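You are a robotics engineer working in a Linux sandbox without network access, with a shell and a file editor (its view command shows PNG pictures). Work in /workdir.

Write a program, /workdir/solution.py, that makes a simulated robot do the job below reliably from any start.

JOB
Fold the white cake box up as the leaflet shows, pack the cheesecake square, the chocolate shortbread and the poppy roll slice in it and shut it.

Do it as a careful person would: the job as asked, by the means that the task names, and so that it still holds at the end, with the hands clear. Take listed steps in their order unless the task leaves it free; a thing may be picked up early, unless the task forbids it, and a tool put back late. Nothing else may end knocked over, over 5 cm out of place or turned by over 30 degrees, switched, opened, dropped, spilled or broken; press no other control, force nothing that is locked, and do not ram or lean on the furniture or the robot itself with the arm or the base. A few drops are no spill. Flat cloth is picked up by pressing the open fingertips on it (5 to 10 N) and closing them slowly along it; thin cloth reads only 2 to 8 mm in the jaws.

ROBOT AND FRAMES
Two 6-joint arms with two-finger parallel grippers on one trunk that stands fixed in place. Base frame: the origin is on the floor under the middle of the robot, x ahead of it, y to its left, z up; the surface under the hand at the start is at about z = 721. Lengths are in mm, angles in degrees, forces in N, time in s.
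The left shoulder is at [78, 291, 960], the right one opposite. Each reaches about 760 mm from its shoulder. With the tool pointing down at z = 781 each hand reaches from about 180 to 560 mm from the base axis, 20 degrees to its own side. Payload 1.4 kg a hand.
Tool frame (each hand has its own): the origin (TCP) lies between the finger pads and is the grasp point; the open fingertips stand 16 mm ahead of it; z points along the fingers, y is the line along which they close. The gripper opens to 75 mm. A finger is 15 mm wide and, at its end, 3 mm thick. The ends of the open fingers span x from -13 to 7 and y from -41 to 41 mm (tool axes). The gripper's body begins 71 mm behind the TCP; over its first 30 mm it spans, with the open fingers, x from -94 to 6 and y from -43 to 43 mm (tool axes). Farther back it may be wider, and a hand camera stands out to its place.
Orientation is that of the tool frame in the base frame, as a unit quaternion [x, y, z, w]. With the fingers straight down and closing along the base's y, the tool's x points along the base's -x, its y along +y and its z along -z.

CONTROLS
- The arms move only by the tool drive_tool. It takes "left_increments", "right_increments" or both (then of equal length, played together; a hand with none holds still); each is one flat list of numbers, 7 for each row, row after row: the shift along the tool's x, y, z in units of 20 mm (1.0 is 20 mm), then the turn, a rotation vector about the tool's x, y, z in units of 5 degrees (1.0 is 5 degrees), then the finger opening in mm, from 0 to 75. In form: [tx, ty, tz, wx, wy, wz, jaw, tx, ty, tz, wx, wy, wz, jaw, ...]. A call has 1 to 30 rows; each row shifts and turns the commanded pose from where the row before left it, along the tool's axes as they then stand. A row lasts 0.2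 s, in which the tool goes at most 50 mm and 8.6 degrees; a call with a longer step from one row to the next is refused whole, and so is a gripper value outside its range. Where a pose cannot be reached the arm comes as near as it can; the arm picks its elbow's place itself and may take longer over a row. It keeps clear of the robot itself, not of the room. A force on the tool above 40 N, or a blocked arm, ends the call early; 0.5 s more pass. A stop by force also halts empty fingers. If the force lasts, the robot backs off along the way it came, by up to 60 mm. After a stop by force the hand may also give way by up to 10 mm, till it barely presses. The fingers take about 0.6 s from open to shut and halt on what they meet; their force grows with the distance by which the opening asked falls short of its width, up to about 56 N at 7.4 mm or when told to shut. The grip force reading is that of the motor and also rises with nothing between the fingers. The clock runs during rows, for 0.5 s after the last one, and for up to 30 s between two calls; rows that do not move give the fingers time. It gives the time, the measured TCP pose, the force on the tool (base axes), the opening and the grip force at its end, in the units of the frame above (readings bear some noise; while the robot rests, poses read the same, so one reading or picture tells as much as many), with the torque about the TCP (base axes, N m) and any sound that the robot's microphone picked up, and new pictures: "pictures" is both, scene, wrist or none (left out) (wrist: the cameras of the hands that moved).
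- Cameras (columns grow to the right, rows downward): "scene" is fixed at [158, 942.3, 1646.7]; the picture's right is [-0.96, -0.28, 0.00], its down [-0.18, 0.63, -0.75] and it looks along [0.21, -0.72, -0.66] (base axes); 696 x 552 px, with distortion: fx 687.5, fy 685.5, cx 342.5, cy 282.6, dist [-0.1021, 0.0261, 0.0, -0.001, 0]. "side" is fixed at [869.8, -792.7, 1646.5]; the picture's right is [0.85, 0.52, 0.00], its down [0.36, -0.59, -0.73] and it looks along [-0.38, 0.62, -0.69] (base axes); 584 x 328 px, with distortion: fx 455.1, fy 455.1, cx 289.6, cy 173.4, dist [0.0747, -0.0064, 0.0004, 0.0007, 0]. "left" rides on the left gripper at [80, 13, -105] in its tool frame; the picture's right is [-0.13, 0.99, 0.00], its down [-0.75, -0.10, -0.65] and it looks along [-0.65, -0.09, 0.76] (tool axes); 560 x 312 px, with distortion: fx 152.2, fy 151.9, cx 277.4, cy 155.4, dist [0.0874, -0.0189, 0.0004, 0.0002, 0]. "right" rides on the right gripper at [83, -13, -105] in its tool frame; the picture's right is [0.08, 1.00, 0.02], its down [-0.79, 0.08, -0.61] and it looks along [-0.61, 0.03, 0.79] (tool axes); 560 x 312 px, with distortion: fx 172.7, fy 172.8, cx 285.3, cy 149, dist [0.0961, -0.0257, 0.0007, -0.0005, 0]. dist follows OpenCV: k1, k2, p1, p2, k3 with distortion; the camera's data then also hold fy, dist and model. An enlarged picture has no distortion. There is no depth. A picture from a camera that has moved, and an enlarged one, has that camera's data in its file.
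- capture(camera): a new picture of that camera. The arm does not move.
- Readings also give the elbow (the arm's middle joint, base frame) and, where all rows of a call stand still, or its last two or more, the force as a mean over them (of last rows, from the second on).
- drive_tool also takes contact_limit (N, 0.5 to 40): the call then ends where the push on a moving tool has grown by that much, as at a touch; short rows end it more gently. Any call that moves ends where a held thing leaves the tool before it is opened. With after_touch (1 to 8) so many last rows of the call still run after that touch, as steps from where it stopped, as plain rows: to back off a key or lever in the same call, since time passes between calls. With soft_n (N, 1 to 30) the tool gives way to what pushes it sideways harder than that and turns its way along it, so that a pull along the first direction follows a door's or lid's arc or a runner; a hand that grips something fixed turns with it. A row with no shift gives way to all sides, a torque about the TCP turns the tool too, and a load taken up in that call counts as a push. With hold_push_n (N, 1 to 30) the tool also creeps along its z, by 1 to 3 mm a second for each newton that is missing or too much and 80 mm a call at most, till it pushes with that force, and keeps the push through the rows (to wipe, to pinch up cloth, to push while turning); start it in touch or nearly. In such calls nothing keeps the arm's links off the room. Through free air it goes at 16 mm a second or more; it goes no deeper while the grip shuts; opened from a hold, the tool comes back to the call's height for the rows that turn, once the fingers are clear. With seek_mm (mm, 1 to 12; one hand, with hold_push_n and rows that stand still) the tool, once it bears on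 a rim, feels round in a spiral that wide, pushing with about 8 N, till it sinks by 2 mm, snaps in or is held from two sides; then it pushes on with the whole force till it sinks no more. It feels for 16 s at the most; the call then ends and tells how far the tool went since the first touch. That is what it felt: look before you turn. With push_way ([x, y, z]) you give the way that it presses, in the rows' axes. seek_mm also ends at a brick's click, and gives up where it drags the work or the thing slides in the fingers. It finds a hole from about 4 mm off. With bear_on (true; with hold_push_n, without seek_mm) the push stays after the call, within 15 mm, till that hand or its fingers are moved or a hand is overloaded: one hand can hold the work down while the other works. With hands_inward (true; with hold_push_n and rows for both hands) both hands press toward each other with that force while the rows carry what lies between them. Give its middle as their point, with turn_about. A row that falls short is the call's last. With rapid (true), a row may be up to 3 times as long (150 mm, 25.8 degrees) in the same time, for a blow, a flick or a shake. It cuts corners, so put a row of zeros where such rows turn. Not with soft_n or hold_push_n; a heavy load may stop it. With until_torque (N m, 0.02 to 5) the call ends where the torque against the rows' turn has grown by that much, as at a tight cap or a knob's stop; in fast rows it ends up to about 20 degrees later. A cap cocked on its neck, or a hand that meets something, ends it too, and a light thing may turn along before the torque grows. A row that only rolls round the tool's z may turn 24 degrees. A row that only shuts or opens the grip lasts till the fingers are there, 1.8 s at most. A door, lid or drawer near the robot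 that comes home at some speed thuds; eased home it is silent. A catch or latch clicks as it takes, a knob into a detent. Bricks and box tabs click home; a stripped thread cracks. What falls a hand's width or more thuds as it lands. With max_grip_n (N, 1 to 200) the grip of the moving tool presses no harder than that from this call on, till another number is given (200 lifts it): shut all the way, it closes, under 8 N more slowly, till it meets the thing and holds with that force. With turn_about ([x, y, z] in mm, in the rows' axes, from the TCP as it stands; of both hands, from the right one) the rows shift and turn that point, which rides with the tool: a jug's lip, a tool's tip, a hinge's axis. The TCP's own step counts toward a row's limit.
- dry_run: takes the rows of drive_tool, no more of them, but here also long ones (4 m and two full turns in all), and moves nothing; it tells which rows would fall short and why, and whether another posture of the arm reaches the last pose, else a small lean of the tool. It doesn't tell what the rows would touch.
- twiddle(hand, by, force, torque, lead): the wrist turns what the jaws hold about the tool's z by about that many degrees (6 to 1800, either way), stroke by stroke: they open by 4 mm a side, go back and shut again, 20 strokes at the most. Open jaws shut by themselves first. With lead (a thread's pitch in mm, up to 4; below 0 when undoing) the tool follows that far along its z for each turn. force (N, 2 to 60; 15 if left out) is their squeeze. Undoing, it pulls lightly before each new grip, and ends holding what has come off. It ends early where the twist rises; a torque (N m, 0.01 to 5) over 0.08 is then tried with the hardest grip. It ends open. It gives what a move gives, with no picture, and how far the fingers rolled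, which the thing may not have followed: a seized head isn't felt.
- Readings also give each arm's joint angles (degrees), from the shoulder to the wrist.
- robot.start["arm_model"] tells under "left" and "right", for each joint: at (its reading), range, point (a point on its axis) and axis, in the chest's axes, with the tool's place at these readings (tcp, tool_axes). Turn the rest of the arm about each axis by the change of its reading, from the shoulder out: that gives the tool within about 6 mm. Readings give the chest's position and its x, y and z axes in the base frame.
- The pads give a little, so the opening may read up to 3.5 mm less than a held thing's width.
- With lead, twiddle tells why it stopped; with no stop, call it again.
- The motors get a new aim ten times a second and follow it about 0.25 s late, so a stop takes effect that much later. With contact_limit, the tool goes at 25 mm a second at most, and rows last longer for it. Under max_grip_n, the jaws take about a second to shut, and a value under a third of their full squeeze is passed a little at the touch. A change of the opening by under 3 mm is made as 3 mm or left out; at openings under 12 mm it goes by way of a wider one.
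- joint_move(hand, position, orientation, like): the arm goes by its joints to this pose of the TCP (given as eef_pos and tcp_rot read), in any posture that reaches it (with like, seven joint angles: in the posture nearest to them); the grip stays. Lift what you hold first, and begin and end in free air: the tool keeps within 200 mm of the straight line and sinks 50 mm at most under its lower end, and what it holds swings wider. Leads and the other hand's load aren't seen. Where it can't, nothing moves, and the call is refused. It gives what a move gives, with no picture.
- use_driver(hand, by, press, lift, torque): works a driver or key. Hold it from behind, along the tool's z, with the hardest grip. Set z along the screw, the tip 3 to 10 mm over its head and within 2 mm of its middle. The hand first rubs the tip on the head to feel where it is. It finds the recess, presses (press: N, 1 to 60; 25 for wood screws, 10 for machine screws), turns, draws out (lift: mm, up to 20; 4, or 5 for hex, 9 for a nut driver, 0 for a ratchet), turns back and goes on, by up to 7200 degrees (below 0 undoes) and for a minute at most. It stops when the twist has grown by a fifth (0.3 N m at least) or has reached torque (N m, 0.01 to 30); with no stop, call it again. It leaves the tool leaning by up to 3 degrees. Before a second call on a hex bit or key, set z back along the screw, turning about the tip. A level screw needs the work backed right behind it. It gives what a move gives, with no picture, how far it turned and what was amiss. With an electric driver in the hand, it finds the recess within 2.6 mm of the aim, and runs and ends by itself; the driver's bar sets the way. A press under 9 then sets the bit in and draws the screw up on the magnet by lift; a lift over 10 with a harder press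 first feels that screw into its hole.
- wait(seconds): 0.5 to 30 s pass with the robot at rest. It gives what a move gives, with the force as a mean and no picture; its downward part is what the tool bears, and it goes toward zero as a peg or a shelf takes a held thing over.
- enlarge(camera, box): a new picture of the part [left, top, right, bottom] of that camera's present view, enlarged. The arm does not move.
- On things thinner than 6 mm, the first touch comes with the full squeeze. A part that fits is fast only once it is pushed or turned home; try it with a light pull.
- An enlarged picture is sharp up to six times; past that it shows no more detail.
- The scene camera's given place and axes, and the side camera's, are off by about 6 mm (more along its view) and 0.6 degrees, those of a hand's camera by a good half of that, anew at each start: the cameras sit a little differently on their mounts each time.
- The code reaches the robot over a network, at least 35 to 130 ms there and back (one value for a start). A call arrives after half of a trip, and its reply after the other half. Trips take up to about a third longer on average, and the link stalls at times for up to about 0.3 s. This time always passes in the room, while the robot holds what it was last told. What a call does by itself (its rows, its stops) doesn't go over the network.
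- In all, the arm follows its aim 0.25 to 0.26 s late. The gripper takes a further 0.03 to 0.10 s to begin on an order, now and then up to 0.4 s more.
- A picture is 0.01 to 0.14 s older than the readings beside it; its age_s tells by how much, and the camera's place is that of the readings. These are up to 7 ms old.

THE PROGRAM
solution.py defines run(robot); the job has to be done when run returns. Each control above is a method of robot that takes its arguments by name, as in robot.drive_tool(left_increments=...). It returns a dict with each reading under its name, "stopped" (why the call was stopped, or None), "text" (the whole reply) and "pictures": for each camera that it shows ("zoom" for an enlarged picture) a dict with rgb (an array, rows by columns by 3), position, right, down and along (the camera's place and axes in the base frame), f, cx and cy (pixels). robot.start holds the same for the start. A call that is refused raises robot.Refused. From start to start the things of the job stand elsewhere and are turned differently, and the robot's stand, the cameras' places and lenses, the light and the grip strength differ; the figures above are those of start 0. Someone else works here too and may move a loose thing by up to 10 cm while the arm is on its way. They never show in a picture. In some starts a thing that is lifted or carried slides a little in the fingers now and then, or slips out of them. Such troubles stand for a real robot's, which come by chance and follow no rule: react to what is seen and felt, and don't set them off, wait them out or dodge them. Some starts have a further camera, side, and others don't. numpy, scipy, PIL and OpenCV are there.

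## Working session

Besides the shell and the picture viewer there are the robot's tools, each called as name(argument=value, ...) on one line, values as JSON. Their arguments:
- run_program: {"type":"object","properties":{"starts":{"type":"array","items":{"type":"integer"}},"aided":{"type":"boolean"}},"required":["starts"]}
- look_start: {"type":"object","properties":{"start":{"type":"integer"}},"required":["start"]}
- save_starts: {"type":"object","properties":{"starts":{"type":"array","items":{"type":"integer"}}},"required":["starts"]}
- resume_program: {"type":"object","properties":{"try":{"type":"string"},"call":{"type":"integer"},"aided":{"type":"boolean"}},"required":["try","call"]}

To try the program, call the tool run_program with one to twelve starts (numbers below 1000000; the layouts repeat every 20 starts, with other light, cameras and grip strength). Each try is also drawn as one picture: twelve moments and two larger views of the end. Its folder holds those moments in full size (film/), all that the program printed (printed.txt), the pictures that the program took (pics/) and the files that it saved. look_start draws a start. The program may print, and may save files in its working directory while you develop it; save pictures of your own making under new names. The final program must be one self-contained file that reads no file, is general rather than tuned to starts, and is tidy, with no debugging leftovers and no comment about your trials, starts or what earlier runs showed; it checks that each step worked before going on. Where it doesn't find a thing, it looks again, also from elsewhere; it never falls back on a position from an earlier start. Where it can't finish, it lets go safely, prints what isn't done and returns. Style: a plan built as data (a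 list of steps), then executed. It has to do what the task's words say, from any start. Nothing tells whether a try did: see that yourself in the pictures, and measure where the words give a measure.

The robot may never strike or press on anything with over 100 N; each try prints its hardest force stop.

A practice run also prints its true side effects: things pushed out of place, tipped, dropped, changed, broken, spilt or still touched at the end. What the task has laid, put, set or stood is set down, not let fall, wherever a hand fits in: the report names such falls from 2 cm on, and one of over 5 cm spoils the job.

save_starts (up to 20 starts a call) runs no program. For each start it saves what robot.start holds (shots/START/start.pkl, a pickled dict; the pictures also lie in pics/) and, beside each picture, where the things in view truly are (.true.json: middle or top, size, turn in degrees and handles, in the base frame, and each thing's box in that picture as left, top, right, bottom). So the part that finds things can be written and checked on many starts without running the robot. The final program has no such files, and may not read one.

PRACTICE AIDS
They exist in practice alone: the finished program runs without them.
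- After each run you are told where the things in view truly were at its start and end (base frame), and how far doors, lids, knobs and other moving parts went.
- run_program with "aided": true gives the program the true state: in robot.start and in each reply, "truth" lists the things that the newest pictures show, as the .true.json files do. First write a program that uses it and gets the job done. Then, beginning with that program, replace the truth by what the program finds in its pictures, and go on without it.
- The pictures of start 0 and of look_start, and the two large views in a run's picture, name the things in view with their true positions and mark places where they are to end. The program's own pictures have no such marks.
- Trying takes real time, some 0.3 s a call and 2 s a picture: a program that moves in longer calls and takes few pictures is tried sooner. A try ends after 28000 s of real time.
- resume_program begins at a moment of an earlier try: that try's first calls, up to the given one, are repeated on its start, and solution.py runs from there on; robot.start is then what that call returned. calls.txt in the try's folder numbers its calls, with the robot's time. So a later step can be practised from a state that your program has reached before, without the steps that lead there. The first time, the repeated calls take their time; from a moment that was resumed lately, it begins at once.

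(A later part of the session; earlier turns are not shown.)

```bash
cd /workdir && cat src/65_pack.py src/70_plan.py
```

```text
# ---------------------------------------------------------------- packing

SOFT_GRIP = 3.5                                     # newtons that leave no dent
BITE = vec(-2, 0, 8)                                # the tool's point in the middle of a pastry
CARRY = 68.                                         # the lift that clears the walls
BENCH = vec(330, -130, 0), vec(330, 260, 2000)      # the line along which the box is worked on
ASIDE = 200.                                        # how far from it a pastry is out of the way
SPOTS = (35, -35), (-35, -35), (0, 31), (35, 33), (-35, 33), (0, -35), (35, 0), (-35, 0)


def spacing(spots, taken):
    """How far some spots of the base lie from each other and from those that are taken, up to enough."""
    return min([58, *(np.abs(np.subtract(a, b)).max() for i, a in enumerate(spots) for b in (*spots[:i], *taken))])


def off_bench(points):
    return np.linalg.norm(points - np.clip(points, *BENCH), axis=-1)


def astride_pastry(foot, azimuth, pitch):
    """The tool round a pastry, with the fingertips just clear of what it lies on."""
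    T = placed(foot, downward(azimuth, -pitch), BITE)
    return raised(T, foot[2] + 4 - apply(T, [[6, 0, 16], [-6, 0, 16]])[:, 2].min())


class Packer(Handler):
    """Sets the pastries into the box."""

    def spot_of(self, name):
        return apply(inv(self.box.T), self.eyes.pastries[name].foot)[:2]

    def vacancies(self, inside):
        """The best spots for the other pastries while some lie in the box, and their spacing."""
        taken = [self.spot_of(name) for name in inside]
        return max(((spacing(spots, taken), spots) for spots in combinations(SPOTS, len(PASTRIES) - len(inside))), key=by_merit)

    def inside(self):
        return [name for name in self.eyes.pastries if np.abs(self.spot_of(name)).max() < 60]

    def packed(self, name):
        """Whether a pastry lies in the box and, with those that go in before it, leaves room for the rest."""
        earlier = list(PASTRIES)[:list(PASTRIES).index(name) + 1]
        return name in self.inside() and self.vacancies(set(earlier) & set(self.inside()))[0] > 52

    def picks(self, name):
        """The ways to pick a pastry up, ranked."""
        eyes, pastry = self.eyes, self.eyes.pastries[name]
        eyes.furnish(but=name)
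        picks = self.ranked([Option(hand, [raised(T, CARRY if eyes.aboard(name) else 45), T], 75, (pitch, azimuth))
                             for pitch in (*range(0, 40, 4), *range(40, 56, 2)) for azimuth in range(0, 360, 360 // pastry.corners)
                             for T in [astride_pastry(pastry.foot, pastry.yaw + azimuth, pitch)] for hand in HANDS], np.eye(4), 0)
        eyes.furnish()
        return picks

    def beside(self, picks, T):
        """Merit and option of each pick while the box stands at T."""
        walls = cKDTree(self.standing(self.box.moved(T)))
        return [(min(merit + 8, (walls.query(p, distance_upper_bound=80)[0] - r).min() + 6, 15) - pick.detail[0] / 50, pick)
                for merit, pick, (p, r) in picks]

    def pair(self, picks, puts, origin, T, least):
        """The best merit with the box at T, and a way to pick up and one to put down that differ little."""
        puts = self.ranked(puts, T @ inv(origin), SCANT)
        return max([(least, None)] + [
            (min(merit, worth + 8) - abs(pick.detail[0] - put.detail[0]) / 12
             - max(0, -3 * pick.poses[0][:3, 1] @ put.poses[0][:3, 1]), [pick, put])
            for merit, pick in self.beside(picks, T) for worth, put, _ in puts if put.hand == pick.hand], key=by_merit)

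    def pack(self, name):
        """Set a pastry down on a free spot of the base, with the box moved to suit."""
        eyes, width = self.eyes, self.eyes.locate(name).width
        origin, others = self.box.T, set(self.inside()) - {name}
        spot = self.vacancies(others)[1][0]
        closing = max((90, 0), key=lambda angle: min(
            min(110 - np.abs(finger).max(), spacing([finger], [self.spot_of(other) for other in others]))
            for finger in spot + 36 * np.outer((1, -1), (cosd(angle), sind(angle)))))
        puts = self.clear((Option(hand, [raised(T, CARRY), raised(T, 25), T], width + 9, (pitch, azimuth))
                           for pitch in range(0, 41, 4) for azimuth in heading(origin[:3, 0]) + closing + vec(90, -90)
                           for T in [astride_pastry(self.box.at("base", *spot, CARD / 2), azimuth, pitch)]
                           for hand in HANDS), -1)
        pick, put = self.arrange(partial(self.pair, self.picks(name), list(puts), origin), 0 if eyes.aboard(name) else 3)
        note("pack", pick.hand, pick.detail, put.detail[0], spot, closing)
        self.approach([pick], self.box.T)
        self.transfer(name, pick, self.box.T @ inv(origin) @ put.poses[-1], self.box.at("base", *spot, CARD / 2))

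    def put_aside(self):
        """Take the pastry that is most in the way of the folding to a free spot farther off."""
        eyes, room = self.eyes, self.rig.room
        loose = [name for name in eyes.pastries if not eyes.aboard(name) and off_bench(eyes.pastries[name].foot) < ASIDE]
        if not loose:
            return
        name = min(loose, key=lambda name: off_bench(eyes.pastries[name].foot))
        foot, spots = eyes.locate(name).foot, GROUND[::5, ::5].reshape(-1, 3) + (room.table + 1) * Z
        spots = spots[(off_bench(spots) > ASIDE + 15) & (room.depth[cells(spots)] > 60) & (spots[:, 0] > 240)
                      & (room.from_things(spots) > 55) & (self.rig.clutter.query(spots)[0] > 60)]
        options = []
        for spot, (merit, pick) in product(sorted(spots, key=lambda spot: np.linalg.norm(spot - foot))[:80],
                                           sorted(self.beside(self.picks(name), self.box.T), key=by_merit)[:-13:-1]):
            shoulder = self.rig.arms[pick.hand].foot
            down = pose(spot, rot(Z, heading(spot - shoulder) - heading(foot - shoulder))) @ pose(-foot) @ pick.poses[1]
            way = [raised(blend(pick.poses[1], down, s), CARRY) for s in np.linspace(0, 1, 5)]
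            options += [pick._replace(poses=[*pick.poses, *way, down], detail=tuple(spot))] * int(merit > SCANT)
        for _, option, _ in self.ranked(options, np.eye(4), 0)[:1]:
            note("aside", name, option.hand, np.array(option.detail))
            self.approach([option], self.box.T)
            self.transfer(name, option, option.poses[-1], vec(*option.detail))

    def transfer(self, name, pick, down, foot):
        """Take a pastry gently from where the hand now sees it, and let go of it at a pose."""
        rig, eyes, hand, arm = self.rig, self.eyes, pick.hand, self.rig.arms[pick.hand]
        planned, seen = pick.poses[1], eyes.inspect(hand, name)
        centre, over = apply(planned, BITE), raised(down, CARRY)
        askew = wrap(seen.yaw - heading(planned[:3, 1]), 90) if seen.corners == 4 else 0
        if np.linalg.norm((seen.foot - centre)[:2]) > 14 or abs(askew) > 14:
            raise Failure(f"the {name} has moved")
        T = pose((seen.foot - centre) * [1, 1, 0]) @ about(centre, rot(Z, askew)) @ planned
        lifted = raised(blend(T, down, .08), over[2, 3] - T[2, 3])

        def holding():
            return abs(arm.width - seen.width) < 12

        def bring(*poses, **pace):
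            if not holding():
                raise Failure(f"the {name} is not in the fingers")
            rig.play({hand: rig.line(hand, *poses, **pace)}, slips=0)

        for goal in (raised(T, 28), T):
            rig.move(hand, goal, step=10)
            rig.settle(hand)
        rig.play({hand: [Way(T, 0)] * 8}, slips=0, max_grip_n=SOFT_GRIP)
        try:
            bring(raised(T, 15), lifted, over, step=14, swing=4)
            rig.settle(hand)
            bring(raised(down, 12), down, step=8)
        except Failure:
            if holding():
                bring(raised(arm.goal, lifted[2, 3] - arm.goal[2, 3]), lifted, raised(T, 15), T, step=14, swing=4)
            raise
        rig.jaws(hand, arm.width + 10, max_grip_n=200)
        rig.move(hand, raised(down, 25), over)
        eyes.pastries[name] = seen._replace(foot=foot, yaw=heading(down[:3, 1]))
        eyes.furnish()
        eyes.locate(name)


# ---------------------------------------------------------------- the plan

# A step acts till it is done; where there is no test, the act checks itself. It may make some folds.
Step = namedtuple("Step", "title act done folds tries", defaults=[None, None, 4])


def make_plan(rig, eyes):
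    """The job as a list of stages, each a list of steps that build on each other."""
    folder, packer = Folder(rig, eyes), Packer(rig, eyes)

    def bent(name, least):
        return lambda: eyes.box.folds[name] >= least

    def stood(name, angle):
        return [Step(f"prise the {name} off the table", partial(folder.prise, name), bent(name, 24), {name: 30}, 9),
                Step(f"stand the {name} up", partial(folder.stand, name, angle), bent(name, 59), {name: 65})]

    def squared(name, force, angle):
        return [*stood(name, 127), Step(f"crease the {name} square", partial(folder.overfold, name, force, angle),
                                        bent(name, 83), {name: 85}, 5)]

    def ears(end):
        return [Step(f"turn the {name} in", partial(folder.ear, name), bent(name, 83), {name: 80})
                for name in (f"far {end} ear", f"near {end} ear")]

    return [[Step("find the blank", eyes.survey)],
            squared("far side", 14, 150),
            squared("near side", 14, 150),
            [*ears("front"), Step("roll the front wall over the ears", folder.front, bent("inner wall", 80), CURLED)],
            ears("back"),
            [Step("raise the back wall and the lid", folder.raise_back, None, {"back wall": 40, "lid": 10}, 5)],
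            squared("far wing", 24, 160),
            squared("near wing", 24, 160),
            stood("flap", 122),
            [Step(f"pack the {name}", partial(packer.pack, name), partial(packer.packed, name), None, 7) for name in PASTRIES],
            [Step("shut the lid", folder.shut, folder.is_shut, {"back wall": 70, "lid": 70, "flap": 70})]]


def recover(step, failure, rig, eyes):
    """After a mishap: make room if it was lacking, let go, and take stock, from elsewhere if need be."""
    if isinstance(failure, Crowded):
        with suppress(Failure):
            Packer(rig, eyes).put_aside()
    else:
        rig.shunned += rig.chosen
    rig.retreat()
    if eyes.palettes:
        try:
            eyes.look(step.folds)
        except Failure:
            eyes.look(step.folds, elsewhere=True)


def carry_out(stage, rig, eyes):
    """Work at the first step that is not done till all are."""
    tried, passed, rig.shunned = [], [], []
    while step := next((s for s in stage if not (s.done() if s.done else s in passed)), None):
        if tried.count(step) == step.tries:
            raise Failure(f"{step.tries} tries to {step.title} have failed")
        tried.append(step)
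        note("STEP", step.title)
        try:
            eyes.look(step.act())
            passed.append(step)
        except Failure as failure:
            print(f"Trouble on trying to {step.title}: {failure}")
            recover(step, failure, rig, eyes)


def run(robot):
    rig = Rig(robot)
    eyes = Eyes(rig)
    plan = make_plan(rig, eyes)
    try:
        while plan:
            carry_out(plan[0], rig, eyes)
            plan.pop(0)
        print("The box is folded, packed and shut.")
    except Failure as failure:
        print(f"Stopped, since {failure}. Not done: " + "; ".join(step.title for stage in plan for step in stage))
    for hand in HANDS:
        with suppress(Failure):
            rig.park(hand)
```

```bash
cd /workdir && cat src/58_hands.py
```

```text
# ---------------------------------------------------------------- handling the box

HEEL = -6.                                          # tool x of the fingertip's blunt corner
SCANT, AMPLE, PLENTY = 3., 8., 12.                  # merits: degrees or millimetres to spare
HANDY = vec(370, 0, 0), vec(0, -130, 0)             # the handiest place, and the box's point for it

Option = namedtuple("Option", "hand poses jaw detail")      # the hand comes in by the first pose


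class Handler:
    """Chooses hands and postures, holds the box and moves it to where the work can be done."""

    def __init__(self, rig, eyes):
        self.rig, self.eyes = rig, eyes

    @property
    def box(self):
        return self.eyes.box

    def ranked(self, options, shift, least):
        """The options that can be carried out after a shift as (merit, option, balls), the best first."""
        room, found = self.rig.room, []
        for hand, arm in self.rig.arms.items():
            own = [(i, option) for i, option in enumerate(options) if option.hand == hand]
            if not own:
                continue
            size = max(len(option.poses) for _, option in own)
            q, spare = arm.ik(shift @ np.array([np.resize(option.poses, (size, 4, 4)) for _, option in own]))
            reached = np.flatnonzero(spare.min(1) > least)
            p, r = arm.balls(q[reached], own[0][1].jaw)
            over = p[..., 2] - r - room.table
            over[..., :FINGERS] = np.where(over < 4, room.depth[cells(p)], PLENTY)[..., :FINGERS]
            free = np.minimum(np.minimum(over, 5 + (room.from_things(p) - r) / 2).min((1, 2)),
                              from_body(arm, q[reached], own[0][1].jaw).min(1))
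            for k, merit, centres in zip(reached, np.minimum(free, spare[reached].min(1)), p):
                rank, option = own[k]
                blame = self.rig.shunned.count((hand, option.detail))
                found.append((min(merit, PLENTY) - 2 * blame - 1e-4 * rank, option, (centres, r)))
        return sorted((f for f in found if f[0] > least), key=by_merit, reverse=True)

    def choose(self, lists, swept, origin, T, least):
        """The best merit with the box at T, and an option of each list for it.

        One hand does the first list's part and the other hand all the rest. The card sweeps some points."""
        rankings, best = [], (least, None)
        leeway = from_shelf(apply(T @ inv(origin), swept)).min(initial=PLENTY)
        for options in lists:
            rankings.append(leeway > least and self.ranked(options, T @ inv(origin), least))
            if not rankings[-1]:
                return best
        for merit, lead, balls in rankings[0][:25]:
            merit, chosen = min(merit, leeway), [lead]
            for ranking in rankings[1:]:
                partner = best[0], None
                for worth, option, others in ranking:
                    if min(merit, worth) <= partner[0]:
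                        break
                    if option.hand != lead.hand:
                        worth = min(merit, worth, 5 + (gap(balls, others) - ARM_GAP) / 2)
                        partner = max(partner, (worth, option), key=by_merit)
                merit = partner[0]
                chosen.append(partner[1])
            best = max(best, (merit, chosen), key=by_merit)
        return best

    def plan_view(self):
        """The points of the box in its own frame, with the lid also laid back."""
        return apply(inv(self.box.T), np.r_[self.box.cloud(), self.box.folded({"back wall": 0}).cloud()])

    def places(self):
        """Some free places for the box, the handiest first."""
        room, here, shape = self.rig.room, self.box.T, self.plan_view()
        inside = cv2.erode(np.uint8(footprint(apply(here, shape))), disc(2))
        rim = shape[inside[cells(apply(here, shape))] == 0][::2]
        steps = self.rig.random.normal(size=(4000, 3)) * np.linspace(.1, 1.3, 4000)[:, None]
        yaw = heading(here[:3, 0])
        turns = spin(Z, np.radians(yaw - wrap(yaw, 180) + 14 * steps[:, 2]))
        spots = HANDY[0] + steps * (45, 75, 0) + here[2, 3] * Z - turns @ HANDY[1]
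        points = rim @ np.swapaxes(turns, 1, 2) + spots[:, None]
        leeway = room.from_things(points).min(1)
        free = ((from_shelf(points) > 5) & ((points[..., 0] > 135) | (room.depth[cells(points)] > 0))).all(1)
        free = np.flatnonzero(free & (leeway > 5) & (room.depth[cells(spots)] > 80) & (room.depth[cells(points.mean(1))] > 60))
        free = free[np.argsort((np.linalg.norm(steps, axis=1) - np.minimum(leeway, 25) / 30)[free])]
        return [pose(spots[k], turns[k]) for k in free[np.unique(np.int32(np.linspace(0, .99, 150) ** 2 * len(free)))[:len(free)]]]

    def path_to(self, place):
        """A path along the table on which the box pushes nothing, or None."""
        here, shape = self.box.T, self.plan_view()

        def touching(T):
            return (self.rig.room.from_things(apply(T, shape)) < 2).sum()

        for bow in (0, 20, 40):
            path = [pose(-bow * np.sin(np.pi * s) * X) @ blend(here, place, s) for s in np.linspace(0, 1, 8)[1:]]
            if max(map(touching, path)) <= touching(here):
                return path

    def better(self, rate, least):
        """A move of the box to a place where rate(place, least) finds more room, or None."""
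        move = None
        for enough in AMPLE + vec(3, 0, -1, -1, -2, -2, -3, -3):
            if move and least > enough or not move and least > enough + 1.5:
                break
            for place in self.places():
                worth, way = rate(place, least)
                path = way and self.path_to(place)
                mover = path and self.mover(path)
                if mover:
                    move, least = mover, worth
                    if worth > max(enough, AMPLE):
                        break
        note("better", least)
        return move

    def arrange(self, rate, moves=3):
        """Move the box till there is ample room for some work; gives what is chosen for it."""
        for moves_left in range(moves, -1, -1):
            merit, choice = rate(self.box.T, SCANT)
            move = merit < AMPLE and moves_left and self.better(rate, merit + 1.5 * bool(choice))
            if not move:
                break
            move()
            note("move", merit, xyw(self.box)[[0, 1, 3]].round())
            self.eyes.look()
        if not choice:
            raise Crowded("there is no room for it")
        note("merit", merit)
        return choice

    def approach(self, chosen, origin):
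        """Bring the hands to their first poses and look; gives the options for where the box then is."""
        rig, before = self.rig, self.box.T
        rig.chosen = [(option.hand, option.detail) for option in chosen]
        if len(chosen) == 1:
            rig.park(rig.other(chosen[0].hand))
        for hand, poses, jaw, _ in chosen[1::-1]:
            rig.travel(hand, before @ inv(origin) @ poses[0], jaw)
        self.eyes.look()
        if (apart(before, self.box.T) > vec(15, 5)).any():
            raise Failure("the box has moved")
        return [option._replace(poses=self.box.T @ inv(origin) @ np.array(option.poses)) for option in chosen]

    def prepare(self, *lists, shapes=()):
        """Get box and hands ready for an option of each list, with room for the box to take some shapes."""
        origin, swept = self.box.T, np.vstack([np.zeros((0, 3)), *(shape.cloud() for shape in shapes)])
        chosen = self.arrange(partial(self.choose, [list(options) for options in lists], swept, origin))
        note("chosen", [(o.hand, o.detail) for o in chosen])
        return self.approach(chosen, origin)

    def standing(self, box, but=()):
        """The points of the card that are off the table."""
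        cloud = box.cloud([name for name in NAMES if name not in but])
        return np.r_[cloud[cloud[:, 2] > self.rig.room.table + 12], np.zeros((1, 3))]

    def clear(self, options, margin, but=()):
        """The options that keep the hand away from the panels that stand up."""
        standing = cKDTree(self.standing(self.box, but))
        for option in options:
            p, r = hand_balls(np.array(option.poses), option.jaw)
            if (standing.query(p, distance_upper_bound=60)[0] - r).min() > margin:
                yield option

    def holds(self, spots, jaw=50, height=75, but=()):
        """Ways to press the open fingertips on one of some flat spots of the box."""
        return self.clear((Option(hand, [raised(T, height), T], jaw, (spot, azimuth, pitch))
                           for spot, hand, pitch, azimuth in product(spots, HANDS, (-15, 0, -30, -45, 15), range(0, 360, 20))
                           for T in [self.box.T @ placed([*spot, CARD / 2], downward(azimuth, pitch),
                                                         (HEEL * np.sign(pitch), 0, 16))]), 8, but)

    def hold(self, option, force=12.):
        hand, (_, T, *_), *_ = option
        self.rig.move(hand, raised(T, 12), raised(T, 4), raised(T, -2))
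        self.rig.move(hand, T, push=wrench(T, (TIP, -force * Z)))

    def let_go(self, option):
        T = self.rig.arms[option.hand].goal
        self.rig.move(option.hand, T)
        self.rig.move(option.hand, raised(T, 8), raised(T, 75))

    def edge_frame(self, name, along, way, pitch):
        """A frame (x outward, z up) on a crease that lies on the table, and a tool's turn across it.

        Along is the place on the panel's straight edge, from -1 to 1."""
        panel = PANELS[name]
        out = np.cross(Z, panel.axis)
        a, b = (p for p in panel.outline if (p - panel.hinge) @ out > width_of(name) - .1)
        spot = (a + b) / 2 + along * (b - a) / 2 - width_of(name) * out
        return self.box.T @ pose(spot, rot(Z, heading(out))), downward(90 * way, pitch)

    def handles(self, names, leans, lift, places=(0, .55, -.55)):
        """Ways to take a standing wall from above, lift the box by it and lean it as given."""
        options = []
        for name, pitch, along, hand, way in product(names, (0, -15, 15, -30, -42), places, HANDS, (1, -1)):
            H, R = self.edge_frame(name, along, way, pitch)
            out = WALL * cosd(min(90, self.box.folds[name] + leans[0])) / 2
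            frames = [H @ pose(np.zeros(3), rot(Y, lean)) for lean in leans]
            held = [F @ placed([0, 0, 18], R) for F in frames]
            coming = [frames[0] @ placed([out, 0, z], R) for z in (73, 18)]
            options.append(Option(hand, [*coming, *held, raised(held[0], lift)], 44, (name, pitch, along, way)))
        return self.clear(options, 0)

    def seize(self, option):
        hand, (_, first, T, *_), jaw, _ = option
        self.rig.move(hand, first, step=14)
        self.rig.play({hand: [Way(blend(first, T, s), jaw * (1 - s)) for s in (.3, .6, 1, 1, 1)]})

    def release(self, option):
        hand, (above, first, *_), jaw, _ = option
        T = self.rig.arms[hand].goal
        self.rig.move(hand, T)
        self.rig.play({hand: [Way(blend(T, first, s), jaw * s) for s in (.3, .6, 1, 1)]})
        self.rig.move(hand, above)

    def mover(self, path):
        """A way to get the box along a path: by a wall if one stands, else under the fingertips."""
        walls = [name for name in ("front wall", "near side", "far side") if self.box.folds[name] > 80]
        if walls:
            options = self.handles(walls[:1] if "front wall" in walls else walls, [0], 3)
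        else:
            options = self.holds([(0, y) for y in (-50, 0, -115, 50, -200)], 75)
        shifts = [T @ inv(self.box.T) for T in path[::-3]]
        found = self.ranked([o._replace(poses=[*o.poses, *(shift @ T for shift in shifts for T in o.poses)])
                             for o in options], np.eye(4), SCANT)
        return found and partial(self.carry if walls else self.slide, found[0][1], path)

    def slide(self, planned, path):
        option, = self.approach([planned], self.box.T)
        track = [T @ inv(self.box.T) @ option.poses[1] for T in path]
        self.hold(option, 7)
        self.rig.move(option.hand, *track, step=10, swing=2,
                      push=wrench(track[-1], (TIP, 2.5 * unit((track[-1] - track[-2])[:3, 3]) - 7 * Z)))
        self.eyes.believe(self.box.moved(path[-1]))
        self.let_go(option)

    def carry(self, planned, path):
        option, = self.approach([planned], self.box.T)
        track = [T @ inv(self.box.T) @ option.poses for T in path]
        self.seize(option)
        self.rig.move(option.hand, *(poses[3] for poses in (option.poses, *track)), track[-1][2], step=10, swing=2)
        self.eyes.believe(self.box.moved(path[-1]))
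        self.release(option._replace(poses=track[-1]))
```

```bash
cd /workdir && ./lg 058_start65 680 706 t | cut -c1-220; ls runs/058_start65 runs/058_start65/film | head -40
```

```text
058_start65 #681 |feN-4 bw+4 merit 11.9 pack L (24 180) 24 (35 -35) 90
#682 r[-145 -484 189] e[-1 1 -1] w44.9
#683 l[243 -95 54] e[4 0 2] w74.5 #686 |[ 0.2 3. -0.2]feN-4 bw+4 inspect 95.8 [-4.1 3.3 0. ] 0.1 53.3
#688 l[235 -93 33] e[1 1 -2] w74.5
#689 l[229 -91 23] e[-5 3 -11] w74.5
#690 l[234 -95 34] e[1 -1 -0] w74.5
#691 l[236 -96 9] e[2 -2 3] w74.5
#692 l[234 -95 5] e[0 -1 -2] w74.5
#693 l[231 -94 -1] e[-3 0 -8] w74.5
#694 l[238 -97 11] e[4 -3 5] w50.3 g12
#695 l[36 -33 69] e[-0 2 -6] w47.6 g3 box[258,151,723]y18t1
#696 l[36 -36 75] e[-1 -1 -0] w47.6 g2
#697 l[39 -37 10] e[2 -2 2] w47.6 g3 box[257,151,721]y18t0 bw=-1
#698 l[39 -38 10] e[2 -3 3] w57.5
#699 l[37 -36 69] e[0 -1 -6] w57.5 gone [cheesecake square] found cheesecake square [389.5 130.1 722.6] #702 box[257,151,721]y18t0 bw=-1 |feN-4 #705 |feN-4
#705 pack cheesecake square
runs/058_start65:
calls.txt
d.pkl
film
film.png
log.txt
pics
printed.txt
solution.py

runs/058_start65/film:
00_0s.png
01_370s.png
02_665s.png
03_876s.png
04_967s.png
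05_1046s.png
06_1099s.png
07_1171s.png
08_1198s.png
09_1264s.png
10_1298s.png
11_1368s.png
```

```bash
cd /workdir && sed -n 692,700p runs/058_start65/calls.txt | cut -c1-260; cat runs/058_start65/printed.txt | cut -c1-200; cat src/56_look.py
```

```text
692 1061.7 s drive_tool
693 1062.5 s drive_tool
694 1064.7 s drive_tool
695 1069.5 s drive_tool
696 1070.2 s drive_tool
697 1072.8 s drive_tool
698 1074.4 s drive_tool
699 1076.0 s drive_tool
700 1076.5 s capture
Trouble on trying to pack the chocolate shortbread: there is no room for it
Trouble on trying to pack the chocolate shortbread: there is no room for it
Trouble on trying to pack the chocolate shortbread: there is no room for it
Trouble on trying to pack the chocolate shortbread: there is no room for it
Trouble on trying to pack the chocolate shortbread: there is no room for it
Trouble on trying to pack the chocolate shortbread: there is no room for it
Trouble on trying to pack the chocolate shortbread: there is no room for it
Stopped, since 7 tries to pack the chocolate shortbread have failed. Not done: pack the cheesecake square; pack the chocolate shortbread; pack the poppy roll slice; shut the lid


# ---------------------------------------------------------------- looking

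class Eyes:
    """Keeps track of the box and of what stands round it."""

    def __init__(self, rig):
        self.rig, self.box, self.heights, self.pastries = rig, None, None, {}
        self.palettes, self.scene = {}, None        # what the survey tells about the cameras

    def snap(self, camera):
        picture = self.rig.robot.capture(camera=camera)["pictures"][camera]
        view = View(picture, self.rig.room.table, self.rig.arms.get(camera), self.palettes.get(camera))
        if camera == "scene" and self.scene is not None:
            view.T = view.given = self.scene
        return view

    def aboard(self, name):
        """Whether a pastry lies on the card."""
        return name in self.pastries and (self.box.sight(self.pastries[name].foot + 12 * Z,
                                                         self.pastries[name].foot[None] - 5 * Z) > 0).any()

    def believe(self, box):
        for name in filter(self.aboard, PASTRIES):
            pastry, shift = self.pastries[name], box.T @ inv(self.box.T)
            self.pastries[name] = pastry._replace(foot=apply(shift, pastry.foot), yaw=pastry.yaw + heading(shift[:3, 0]))
        self.box, self.rig.clutter = box, cKDTree(box.cloud())

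    def overview(self):
        """Pictures of the whole table from both hands."""
        rig, views = self.rig, []
        for hand in sorted(HANDS, key=lambda h: rig.arms[h].side * rig.arms[h].goal[1, 3]):
            arm = rig.arms[hand]
            rig.park(rig.other(hand))
            rig.travel(hand, placed([290, 70 * arm.side, rig.room.table + 215], downward(180, 8)), 75)
            views.append(self.snap(hand))
            rig.park(hand)
            views.append(self.snap(hand))
        return views

    def chart(self, views, blank):
        """Map the table and find the pastries in pictures that all show the flat blank at one place."""
        shares = [support([view], blank)[0] for view in views if len(view.match(blank, 2).points) > 60]
        if len(shares) < 4 or sorted(shares)[1] < .35:
            raise Failure("the flat blank is not seen lying still")
        self.pastries = {}
        self.believe(blank)
        table = blank.T[2, 3] - CARD / 2
        depth, self.heights = chart_room(views, table, footprint(blank.cloud()))
        self.rig.room = Room(table, depth)
        self.seek(views, PASTRIES)

    def seek(self, views, names):
        """Search the table for some pastries."""
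        room = self.rig.room
        where = (room.depth > 0) & (cv2.erode(np.float32(self.heights), disc(5)) < TALL)
        for name in set(self.pastries) - set(names):
            where &= around(self.pastries[name].foot) > 42
        bulky = cv2.dilate(cv2.erode(np.uint8(self.heights > 55), disc(6)), disc(9))
        for name, pastry in find_pastries(views, room.table, where, names).items():
            note("found", name, pastry.foot)
            self.pastries[name] = pastry
            self.heights = np.minimum(self.heights, np.where(around(pastry.foot) < np.where(bulky, 46, 100), 1, TALL))
        self.furnish()

    def furnish(self, but=None):
        """Tell the arms what stands on the table."""
        heights, room = np.float32(self.heights), self.rig.room
        for pastry in (self.pastries[name] for name in self.pastries if name != but and not self.aboard(name)):
            outline = np.transpose(cells(prism(pastry)[:pastry.corners])[::-1])
            heights = cv2.fillPoly(heights.copy(), [np.int32(outline)], pastry.height + 6)
        self.rig.room = Room(room.table, room.depth, heights)

    def stances(self, view, count):
        """Postures from which pictures of the blank tell most about the errors of a view's arm."""
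        rig, arm, random = self.rig, view.arm, np.random.default_rng(1)
        probe, choices = copy(view), []
        outline = apply(self.box.T, EDGES.point[EDGES.cut])
        for _ in range(3000):
            tip = self.box.at("base", *random.uniform([-140, -350, 65], [140, 200, 170]))
            T = placed(tip, turn(random.uniform(-.65, .65, 3) * [1, 1, 0]) @ downward(random.uniform(0, 360)))
            q, spare = arm.ik(T)
            if spare < 12 or len(choices) >= 12 * count:
                continue
            probe.posture, probe.T = (q, 0., FREE), T @ probe.mount
            pixels, seen = probe.project(outline)
            if np.mean(seen & (pixels[:, 1] < probe.c[1] + 10)) > .4 and (rig.gaps(arm.name, q, 75) > (45, 25, 45)).all():
                sway = probe.sway()
                sway = np.r_[sway[:3] - skew(tip) @ sway[3:], 300 * sway[3:]]
                choices.append((T, q, np.c_[sway, np.eye(6)[:, :3], np.r_[np.cross(Z, tip), 300 * Z] / 57]))
        doubt, chosen = np.diag(np.r_[Arm.SPREAD, 5, 5, 5, .5] ** 2), []
        for _ in range(min(count, len(choices))):
            gains = [np.linalg.det(np.eye(6) + J @ doubt @ J.T) for _, _, J in choices]
            chosen.append(choices.pop(int(np.argmax(gains))))
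            J = chosen[-1][2]
            doubt = np.linalg.inv(np.linalg.inv(doubt) + J.T @ J)
        while chosen:
            yield chosen.pop(int(np.argmin([np.abs(q - arm.q).sum() for _, q, _ in chosen])))[0]

    def survey(self):
        """Find the flat blank, and learn the errors of arms and cameras from its known outline."""
        rig, arms = self.rig, list(self.rig.arms.values())
        first = {camera: self.snap(camera) for camera in rig.robot.start["pictures"]}
        views = [*first.values(), *self.overview()]
        self.chart(views, find_blank(views, arms, rig.room.table))
        for hand in HANDS:
            for T in self.stances(first[hand], 10):
                if rig.route(hand, T) is not None:
                    rig.travel(hand, T)
                    views.append(self.snap(hand))
            rig.park(hand)
        self.chart(views, fit(views, self.box, {}, (12, 8, 5, 3, 2, 2), arms)[0])
        self.scene = first["scene"].T
        self.palettes = {"scene": first["scene"].palette, **{
            arm.name: np.median([view.palette for view in views if view.arm is arm], 0) for arm in arms}}

    def look(self, expected=None, elsewhere=False):
        """See how the box lies and is folded, and follow the pastries that have left their places."""
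        views = self.overview() if elsewhere else [self.snap(hand) for hand in HANDS]
        views.append(self.snap("scene"))
        box = track(views, self.box, expected or {})
        share, count = support(views, box)
        note("share", share * 100, count)
        if share < .38 or count < 40:
            raise Failure("the box is not to be made out")
        self.believe(box)
        gone = [name for name in PASTRIES if name not in self.pastries or presence(views, box, self.pastries[name]) < -.5]
        if gone:
            note("gone", gone)
            self.seek(views, gone)
        return views

    def locate(self, name):
        """Make sure where a pastry is."""
        for elsewhere in (False, True):
            views = self.look(elsewhere=elsewhere)
            if name in self.pastries and presence(views, self.box, self.pastries[name]) > .4:
                return self.pastries[name]
        self.pastries.pop(name, None)
        raise Failure(f"the {name} is not to be seen")

    def inspect(self, hand, name):
        """A pastry as a hand sees it from close above."""
        known, view = self.pastries[name], self.snap(hand)
        guesses = [known._replace(foot=known.foot + [x, y, 0], yaw=known.yaw + yaw)
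                   for x, y, yaw in product((0, -20, 20), (0, -20, 20), (0, -25, 25) if known.corners == 4 else (0,))]
        pastry, share = max((fit_pastry([view], guess, (10, 10, 12 if known.corners == 4 else .01, 2, 1.5)) for guess in guesses),
                            key=lambda f: f[1] - np.linalg.norm(f[0].foot - known.foot) / 300)
        note("inspect", share * 100, pastry.foot - known.foot, pastry.yaw - known.yaw, pastry.width)
        if share < .4 or presence([view], self.box, pastry) < -.3:
            del self.pastries[name]
            raise Failure(f"the {name} has moved")
        self.pastries[name] = pastry
        return pastry
```

```bash
cd /workdir && cat src/40_rig.py; cat exp/h1.py | head -90
```

```text
# ---------------------------------------------------------------- moving

ARM_GAP = 18.                                       # least room between the two arms


def gap(a, b):
    """Least distance between two sets of balls."""
    (p, r), (q, s) = a, b
    p, q = p.reshape(-1, 3), q.reshape(-1, 3)
    return (cdist(p, q) - np.resize(r, len(p))[:, None] - np.resize(s, len(q))).min()


def raised(T, height):
    return pose(height * Z) @ T


def backed(T, distance):
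    return T @ pose(-distance * Z)


class Rig:
    """Moves the two arms by true poses."""

    def __init__(self, robot):
        self.robot = robot
        self.reply = robot.start
        self.arms = {h: Arm(robot.start, h) for h in HANDS}
        self.heard = ""
        self.room = Room(721.)
        self.clutter = cKDTree(np.zeros((1, 3)))
        self.random = np.random.default_rng(0)
        self.chosen, self.shunned = [], []          # postures in use, and those that have led to a mishap

    def other(self, hand):
        return HANDS[hand == "left"]

    def take(self, reply):
        self.reply = reply
        self.heard += reply.get("heard") or ""
        for arm in self.arms.values():
            arm.read(reply)

    def wait(self, seconds):
        self.take(self.robot.wait(seconds=seconds))

    def rows(self, paths):
        """The drive rows of {hand: [Way, ...]}, and the entry that each row belongs to."""
        rows, entries = {h: [] for h in paths}, []
        for i in range(max(map(len, paths.values()))):
            aims = {h: self.arms[h].aim(p[min(i, len(p) - 1)]) for h, p in paths.items()}
            n = 1 + int(max(max(apart(self.arms[h].command, T) / vec(45, 8)) for h, T in aims.items()))
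            entries += [i] * n
            for h, T in aims.items():
                arm = self.arms[h]
                stops = [blend(arm.command, T, k / n) for k in range(n + 1)]
                for A, B in zip(stops, stops[1:]):
                    step = inv(A) @ B
                    rows[h].append([*step[:3, 3] / 20, *np.degrees(rotvec(step[:3, :3])) / 5, arm.jaw])
                arm.command = T
        return rows, entries

    def play(self, paths, slips=3, **options):
        """Drive the hands along their ways; the card may slip in the fingers so many times."""
        resting = {h: [Way(arm.goal, arm.jaw, arm.push)] for h, arm in self.arms.items()}
        rows, entries = self.rows(paths)
        for i in range(0, len(entries), 30):
            try:
                self.take(self.robot.drive_tool(**options, **{
                    h + "_increments": [float(x) for r in rows[h][i:i + 30] for x in r] for h in rows}))
            except self.robot.Refused as refusal:
                self.anchor()
                raise Failure(refusal) from None
            trace(self, paths)
            why = self.reply["stopped"] or any("out of reach" in key for key in self.reply) and "out of reach"
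            if why:
                self.anchor()
                row = re.search(r"row (\d+)", why)
                if "held thing" not in why or not slips:
                    raise Failure(why)
                k = entries[min(i + (int(row[1]) if row else 30), len(entries)) - 1]
                return self.play({**resting, **{h: p[min(k, len(p) - 1):] for h, p in paths.items()}},
                                 slips - 1, **options)

    def anchor(self):
        """Make sure of the poses that the motors aim at, since rows only add to them."""
        for hand, arm in self.arms.items():
            for shift in ([0, 0, 0], [10, 0, 10], [25, 15 * arm.side, 25]):
                T = pose(shift) @ arm.reading
                try:
                    self.take(self.robot.joint_move(hand=hand, position=T[:3, 3].tolist(),
                                                    orientation=Rotation.from_matrix(T[:3, :3]).as_quat().tolist()))
                    break
                except self.robot.Refused:
                    T = arm.reading
            arm.restart(T)

    def line(self, hand, *goals, jaw=None, push=FREE, step=20., swing=5., after=None):
        """Rows along straight lines through the goals; the push changes gradually."""
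        arm = self.arms[hand]
        at, opening, now = after or Way(arm.goal, arm.jaw, arm.push)
        poses, rows = [], []
        for goal in goals:
            n = 1 + int(max(apart(at, goal) / vec(step, swing)))
            poses += [blend(at, goal, (k + 1) / n) for k in range(n)]
            at = goal
        while poses or np.linalg.norm(push - now) > 1e-6:
            now = push + (now - push) * max(0, 1 - 3 / (np.linalg.norm((push - now)[:3]) + 1e-9))
            rows.append(Way(poses.pop(0) if poses else at, opening if jaw is None else jaw, now))
        return rows

    def move(self, hand, *goals, **how):
        return self.play({hand: self.line(hand, *goals, **how)})

    def follow(self, hand, *knots, step=8., swing=4.):
        """Go through some ways, with pose and opening changing together."""
        arm = self.arms[hand]
        rows = []
        for a, b in zip((Way(arm.goal, arm.jaw, arm.push), *knots), knots):
            n = 1 + int(max(*apart(a.pose, b.pose) / vec(step, swing), abs(b.jaw - a.jaw) / 14))
            rows += [Way(blend(a.pose, b.pose, s), a.jaw + s * (b.jaw - a.jaw), a.push + s * (b.push - a.push))
                     for s in np.arange(1, n + 1) / n]
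        self.play({hand: rows})

    def jaws(self, hand, opening, **options):
        arm = self.arms[hand]
        rows = 2 + int(abs(opening - arm.width) / 25)
        return self.play({hand: [Way(arm.goal, opening, arm.push)] * rows}, **options)

    def settle(self, hand, tolerance=1.5, tries=2):
        """Take out what friction has left of the way to the goal."""
        arm = self.arms[hand]
        for _ in range(tries):
            if np.linalg.norm(apply(arm.pose, TIP) - apply(arm.goal, TIP)) < tolerance:
                break
            e = arm.q_goal + arm.bend(arm.q_goal) - arm.q - arm.bend(arm.q, arm.way)
            matters = np.abs(e) * np.linalg.norm(arm.jacobian(arm.q, TIP)[1][:3], axis=0) > .6
            arm.trim = arm.trim + np.where(matters, e, 0)
            arm.lead = np.where(matters & (e * arm.lead < 0), .6 * np.sign(e), arm.lead)
            self.play({hand: [Way(arm.goal, arm.jaw, arm.push)]})
        arm.trim = np.zeros(6)

    def sweep(self, hand, poses, jaw):
        """The balls of an arm at each of some poses."""
        arm = self.arms[hand]
        return arm.balls(arm.ik(poses)[0], jaw)

    def body(self, hand):
        arm = self.arms[hand]
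        return arm.balls(np.array([arm.q, arm.ik(arm.command)[0]]), arm.width)

    def gaps(self, hand, q, jaw):
        """An arm's distance from the other arm, from the robot's body and from all else."""
        p, r = self.arms[hand].balls(q, jaw)
        free = np.min([p[..., 2] - self.room.table, self.room.from_things(p),
                       self.clutter.query(p, distance_upper_bound=100)[0]], 0)
        return vec(gap((p, r), self.body(self.other(hand))), from_body(self.arms[hand], q, jaw).min(), (free - r).min())

    def route(self, hand, goal):
        """Joint angles along a free way to a pose, or None."""
        arm, here, random = self.arms[hand], self.arms[hand].goal, self.random
        gaps = partial(self.gaps, hand, jaw=max(arm.width, arm.jaw))
        wanted = np.minimum(gaps(arm.ik([here, goal])[0]) - 2, vec(ARM_GAP + 15, 15, 22))
        tries = [[]] + [[raised(T, max(0, top - T[2, 3])) for T in (here, goal)]
                        for top in max(here[2, 3], goal[2, 3]) + vec(0, 30, 60, 100, 150)]
        for k in range(240):
            shift = random.normal(size=3) * (20 + k / 3) + vec(0, arm.side * k / 3, 40)
            via = pose(shift) @ blend(here, goal, random.uniform())
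            tries.append([[via], [raised(here, 50), via, raised(goal, 50)],
                          [pose(shift) @ here, pose(shift) @ goal]][k % 3])
        best, shortfall = None, 8
        for poses in tries:
            knots, spare = arm.ik([here, *poses, goal])
            if shortfall > 0 and (spare[1:-1] > 4).all():
                q = np.vstack([np.linspace(a, b, 2 + int(np.abs((b - a) / np.radians([2, 2, 2, 3, 3, 4])).max()))[1:]
                               for a, b in zip(knots, knots[1:])])
                if (lack := (wanted - gaps(q)).max()) < shortfall:
                    best, shortfall = q, lack
        return best

    def travel(self, hand, goal, jaw=None):
        """Go through free air; the other arm makes room where it has to."""
        arm = self.arms[hand]
        if gap(self.sweep(hand, [goal], 75), self.body(self.other(hand))) < ARM_GAP - 5:
            self.park(self.other(hand))
        q = self.route(hand, goal)
        if q is None and not self.arms[self.other(hand)].push.any():
            self.park(self.other(hand))
            q = self.route(hand, goal)
        if q is None:
            raise Failure(f"the {hand} hand has no free way")
        ways = [Way(T, arm.jaw, FREE) for T in arm.fk(q[1::2])]
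        return self.play({hand: ways + [Way(goal, arm.jaw if jaw is None else jaw, FREE)] * 2})

    def park(self, hand):
        arm = self.arms[hand]
        for x, y, z in ((200, 40, 190), (180, 0, 230), (160, 90, 200)):
            goal = placed(vec(*arm.foot[:2], self.room.table) + [x, arm.side * y, z], downward(180 - 25 * arm.side, -10))
            if max(apart(arm.goal, goal)) < 3:
                return
            q = self.route(hand, goal)
            if q is not None:
                return self.play({hand: [Way(T, arm.jaw, FREE) for T in (*arm.fk(q[1::2]), goal)]})
        raise Failure(f"the {hand} hand cannot get out of the way")

    def retreat(self):
        """Let go of everything and draw the hands back."""
        for hand, arm in self.arms.items():
            T, holding = arm.goal, arm.grip > 2 and arm.width > .6
            with suppress(Failure):
                self.play({hand: [Way(T, arm.width + 14 * holding)] * 3}, max_grip_n=200)
            with suppress(Failure):
                if T[2, 3] < self.room.table + 85:
                    self.move(hand, raised(backed(T, 12), 12), raised(backed(T, 20), 60), step=12)
import os,zlib,base64,builtins
_run,_co,_look,_survey,_note=run,carry_out,Eyes.look,Eyes.survey,note
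DBG.update(stage=-1,cks={},G=np.eye(4),on=False)
def print(*a): builtins.print(*a); _note('PRINT',*a)
def note(*a):
    if a[0]=='share' and a[1]>45 or a[0]=='better' and not MOCK or a[0]=='found' and DBG['stage']==0: return
    if a[0]=='STEP':
        rig,eyes=DBG['rig'],DBG['eyes']
        if a[1]==CFG.get('stop') or DBG['n']>CFG.get('calls',1e9): raise SystemExit
        DBG['on']=any(k in a[1] for k in CFG.get('trace',[]))
        DBG['cks'][DBG['n']]=zlib.compress(pickle.dumps(dict(stage=DBG['stage'],n=DBG['n'],G=DBG['G'],arms={h:x.__dict__ for h,x in rig.arms.items()},
            table=rig.room.table,depth=np.float16(rig.room.depth),box=eyes.box and (eyes.box.T,eyes.box.folds),true=(TRUE['box'].T,TRUE['box'].folds),
            pastries={k:tuple(p) for k,p in eyes.pastries.items()},cams=(eyes.palettes,eyes.scene),heights=eyes.heights)))
        a=('#%d'%DBG['n'],*a[1:],'cpu%d'%time.process_time())
    _note(*a)
def truth_box(): return TRUE['box'].moved(DBG['G']@pose(TRUE['box'].T[:3,3]*[1,1,0],TRUE['box'].T[:3,:3]))
def survey(s):
    _survey(s); t=TRUE['box'].T; DBG['G']=s.box.T@inv(pose(t[:3,3]*[1,1,0],t[:3,:3])); note('cal',xyw(s.box),list(s.pastries))
def look(s,expected=None,**k):
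    if MOCK: s.believe(s.box.folded(expected or {})); return []
    before=s.box; views=_look(s,expected,**k); DBG['looks'].append(([v.id for v in views],before.T,before.folds,expected,DBG['n']))
    o=''
    if s.rig.reply.get('truth'):
        t=truth_box(); o=tstr()
        if CFG.get('true'): s.believe(t)
        else:
            e=(xyw(s.box)-xyw(t))[[0,1,3]]; o+='|'+(str(e) if (abs(e)>[2,2,1.5]).any() else '')+' '.join('%s%+d'%(AB[n],s.box.folds[n]-t.folds[n]) for n in AB if abs(s.box.folds[n]-t.folds[n])>4)
    else: o=str(xyw(s.box)[[0,1,3]].round())+' '.join('%s=%d'%(AB[n],s.box.folds[n]) for n in AB if abs(s.box.folds[n]-before.folds[n])>2)
    if len(o)>1: note('  look#%d'%DBG['n'],o)
    return views
Eyes.survey,Eyes.look=survey,look
def carry_out(stage,rig,eyes):
    DBG.update(rig=rig,eyes=eyes); DBG['stage']+=1
    if CK and DBG['stage']<CK['stage']: return
    if CK and DBG['stage']==CK['stage']:
        for h,x in rig.arms.items(): x.__dict__.update(CK['arms'][h])
        if MOCK:
            for h,x in rig.arms.items(): rig.robot.r.T[h]=x.command
        DBG.update(n=CK['n'],G=CK['G']); rig.room=Room(CK['table'],np.float32(CK['depth'])); eyes.heights=CK['heights']; TRUE['box']=Box(*CK['true'])
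        eyes.believe(Box(*CK['box'])); eyes.pastries={k:Pastry(*p) for k,p in CK['pastries'].items()}; eyes.palettes,eyes.scene=CK.get('cams',({0:0},None)); eyes.furnish()
    return _co(stage,rig,eyes)
def run(robot):
    global CK
    if MOCK and len(MOCK)>1: CK=MOCK[1]
    if MOCK: Eyes.locate=lambda s,name: s.pastries[name]; Eyes.inspect=lambda s,hand,name: s.pastries[name]
    CK=CK and pickle.loads(zlib.decompress(base64.b64decode(CK) if isinstance(CK,str) else CK))
    robot=Counted(robot)
    if CK: robot.start=dict(robot.start,pictures={})
    try: _run(robot)
    except SystemExit: pass
    finally: _note('END',DBG['n'],tstr(True),'t%d cpu%d'%(DBG['rig'].reply['time'],time.process_time())); dump(DBG['rig'],DBG['eyes'],cks=DBG['cks'],G=DBG['G'])
```

```bash
cd /workdir && ls runs/058_start65/pics | grep png | tail -60 | tr '\n' ' '; cat tr.py | head -40; cat exp/dbg.py | head -80
```

```text
762_scene.png 763_left.png 764_right.png 765_scene.png 766_left.png 767_right.png 768_scene.png 770_left.png 771_right.png 772_scene.png 773_left.png 777_left.png 778_right.png 779_scene.png 780_left.png 781_right.png 782_scene.png 783_left.png 784_right.png 785_scene.png 787_left.png 788_right.png 789_scene.png 790_left.png 803_left.png 804_right.png 805_scene.png 808_left.png 809_right.png 810_scene.png 811_left.png 812_right.png 813_scene.png 816_left.png 817_right.png 818_scene.png 819_left.png 820_right.png 821_scene.png 824_left.png 825_right.png 826_scene.png 827_left.png 828_right.png 829_scene.png 832_left.png 833_right.png 834_scene.png 835_left.png 836_right.png 837_scene.png 840_left.png 841_right.png 842_scene.png 843_left.png 844_right.png 845_scene.png 848_left.png 849_right.png 850_scene.png from off import *
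AB=dict(zip(NAMES,'base fw wt iw bw lid fl sF feF beF wF sN feN beN wN'.split()))
def prep(run):
    d=load(glob.glob(f'runs/{run}')[0],True,0); n0=d.looks[0][0][0]; S=[d.view(i) for i in range(n0)]
    cam=lambda v:v.arm.name if v.arm else v.rgb.shape
    d.pal={c:np.median([v.palette for v in S if cam(v)==c],0) for c in map(cam,S)}
    fit(S,Box(*d.looks[0][1:3]),{},(18,12,8,5,3,2),list(d.arms.values())); d.sc={cam(v):v.T for v in S if not v.arm}
    for h in HANDS: d.arms[h].errors=d.errors[h]
    def views(ids):
        V=[]
        for i in ids:
            a=d.raw[i][2]; c=a[0] if a else S[0].rgb.shape; v=d.view(i,d.pal[c]); V.append(v)
            if not a: v.T=v.given=d.sc[c]
        t=V[-1].true
        return V,t.moved(d.G@pose(t.T[:3,3]*[1,1,0],t.T[:3,:3]))
    d.get=views; d.S=S
    return d
SHOW=[]; PICS=[]
def crop(v,b):
    c=np.int32(v.project(b.cloud().mean(0))[0]*2); I=np.pad(draw(v,b,2,2),((400,400),(400,400),(0,0)))
    return cv2.resize(I[c[1]+400-195:c[1]+400+195,c[0]+50:c[0]+750],(560,312),interpolation=cv2.INTER_AREA)
def one(run):
    d=prep(run); folds=FLAT.folds; o=run+': '; E=[]; Sh=[]; t0=time.process_time()
    for ids,T,f,ex,n in d.looks:
        V,t=d.get(ids); ex=dict(ex or {})
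        for k in list(ex):
            if 'side' in k and ex[k]>80: ex={**dict.fromkeys(family(k),-9),**ex}
        if 'inner wall' in ex: folds={**folds,**ex}; ex={}
        b=track(V,Box(T,folds),ex); folds=b.folds
        if n in SHOW: PICS.extend([draw(v,b,2,1) for v in V[:2]]+[crop(V[2],b)])
        e=(xyw(b)-xyw(t))[[0,1,3]]; E.append(e); s=support(V,b); Sh.append(s[0])
        w=(str(e) if (abs(e)>[2.5,2.5,1.5]).any() else '')+''.join('%s%+d'%(AB[k],b.folds[k]-t.folds[k]) for k in NAMES if abs(b.folds[k]-t.folds[k])>(4 if k in (ex or {}) else 7))
        if w or s[0]<.55: o+='#%d(%.2f)%s '%(n,s[0],w)
    return o[:700]+f' | mean {np.mean(E,0)} sd {np.std(E,0)} share {np.percentile(Sh,[0,10,50])*100} cpu {(time.process_time()-t0)/len(E):.1f}'
if __name__=='__main__':
    from multiprocessing import Pool
    cv2.setNumThreads(1)
    for s in Pool(2).imap(one,[p[5:] for a in sys.argv[1:] for p in sorted(glob.glob(f'runs/{a}'))]): print(s,flush=True)
import pickle,time,traceback
np.set_printoptions(precision=1,suppress=True,linewidth=200,legacy='1.25')
LOG=open('log.txt','w')
import builtins
def note(*a): builtins.print(*[np.round(x,1) if isinstance(x,float) else x for x in a],file=LOG,flush=True)
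SH={'left side':'sF','right side':'sN','left front ear':'feF','right front ear':'feN','left back ear':'beF','right back ear':'beN','front wall':'fw','wall top':'wt','inner wall':'iw','back wall':'bw','lid':'lid','left lid wing':'wF','right lid wing':'wN','lid flap':'fl'}
def myname(n): return n.replace('left','far').replace('right','near').replace('lid ','')
AB={myname(k):v for k,v in SH.items()}
LAST={}; TRUE={'box':Box(np.eye(4))}
def soak(r):
    b=TRUE['box']; T=b.T; f=dict(b.folds)
    for t in r.get('truth') or []:
        if t['name']=='white cake box': T=pose(t['centre'],rot(Z,t['yaw']-180)); TRUE['tilt']=t['tilt']
        elif t['name'][15:] in SH and 'now' in t: f[myname(t['name'][15:])]=t['now']
        elif 'box' not in t['name']: TRUE[t['name']]=t
    b=Box(T,f)
    for t in r.get('truth') or []:
        if t['name']=='white cake box lid' and not any(u['name'].endswith('back wall') for u in r['truth']):
            a=np.arange(0,100,1.); b=b.folded({'back wall':a[np.argmin([np.linalg.norm(b.folded({'back wall':x}).at('lid',0,-227.6)-t['centre']) for x in a])]})
    TRUE['box']=b
LAST2={}
def tstr(full=False,L=LAST):
    b=TRUE['box']; s=''
    for k,v in [('box',"[%.0f,%.0f,%.0f]y%.0ft%s"%(*b.T[:3,3],heading(b.T[:3,0]),TRUE.get('tilt')))]+[(AB[n],'=%d'%round(b.folds[n])) for n in AB]+[(n[:4],'[%.0f,%.0f,%.0f]'%tuple(p) if abs(p).max()<90 else '=0') for n in PASTRIES if n in TRUE for p in [apply(inv(b.T),TRUE[n]['centre'])]]:
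        if L.get(k,'=0')!=v or (full and v!='=0'): s+=k+v+' '
        L[k]=v
    return s
DBG={'on':True,'n':0,'views':[],'looks':[],'eyes':None}
def trace(rig,paths):
    r=rig.reply; o=f"    #{DBG['n']}"; e=DBG['eyes']; Bi=inv(e.box.T) if e and e.box else np.eye(4)
    f=lambda v:'['+' '.join('%.0f'%x for x in v)+']'
    for h in paths:
        a=rig.arms[h]; p=apply(Bi@a.pose,TIP)
        o+=f" {h[0]}{f(p)} e{f(p-apply(Bi@a.goal,TIP))} w{a.width:.1f}"+(f" g{a.grip:.0f}" if a.grip>1 else '')
    ex={k:v for k,v in r.items() if v is not None and not k.startswith(('left_','right_','chest','left joints','right joints')) and k not in('text','time','pictures','truth','arm_model','stops so far') and not MOCK}
    note(o,tstr(L=LAST2) if r.get('truth') else '',str(ex).replace('out of reach, approached as far as the arm can','OOR')[:130] if ex else '')
class Counted:
    def __init__(s,robot): s.r=robot; s.start=robot.start; s.Refused=robot.Refused; soak(s.start)
    def __getattr__(s,k):
        def f(**a): DBG['n']+=1; r=getattr(s.r,k)(**a); soak(r); return r
        return f
_vi=View.__init__
def _init(s,picture,table,arm=None,palette=None):
    _vi(s,picture,table,arm,palette); s.id=len(DBG['views']); b=TRUE['box']
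    p=dict(picture); p['rgb']=cv2.imencode('.png',np.asarray(p['rgb']))[1]
    DBG['views'].append((p,table,arm and (arm.name,arm.q,arm.way,arm.push),b.T,b.folds,DBG['n']))
View.__init__=_init
def xyw(b): return np.r_[b.T[:3,3],heading(b.T[:3,0])]
def dump(rig,eyes,**more):
    S={k:v for k,v in rig.robot.start.items() if k!='pictures'}
    pickle.dump(dict(start=S,views=DBG['views'],looks=DBG['looks'],errors={h:a.errors for h,a in rig.arms.items()},table=rig.room.table,
        box=eyes.box and (eyes.box.T,eyes.box.folds),true={k:v for k,v in TRUE.items() if k!='box'},**more),open('d.pkl','wb'))
MOCK=[]
```

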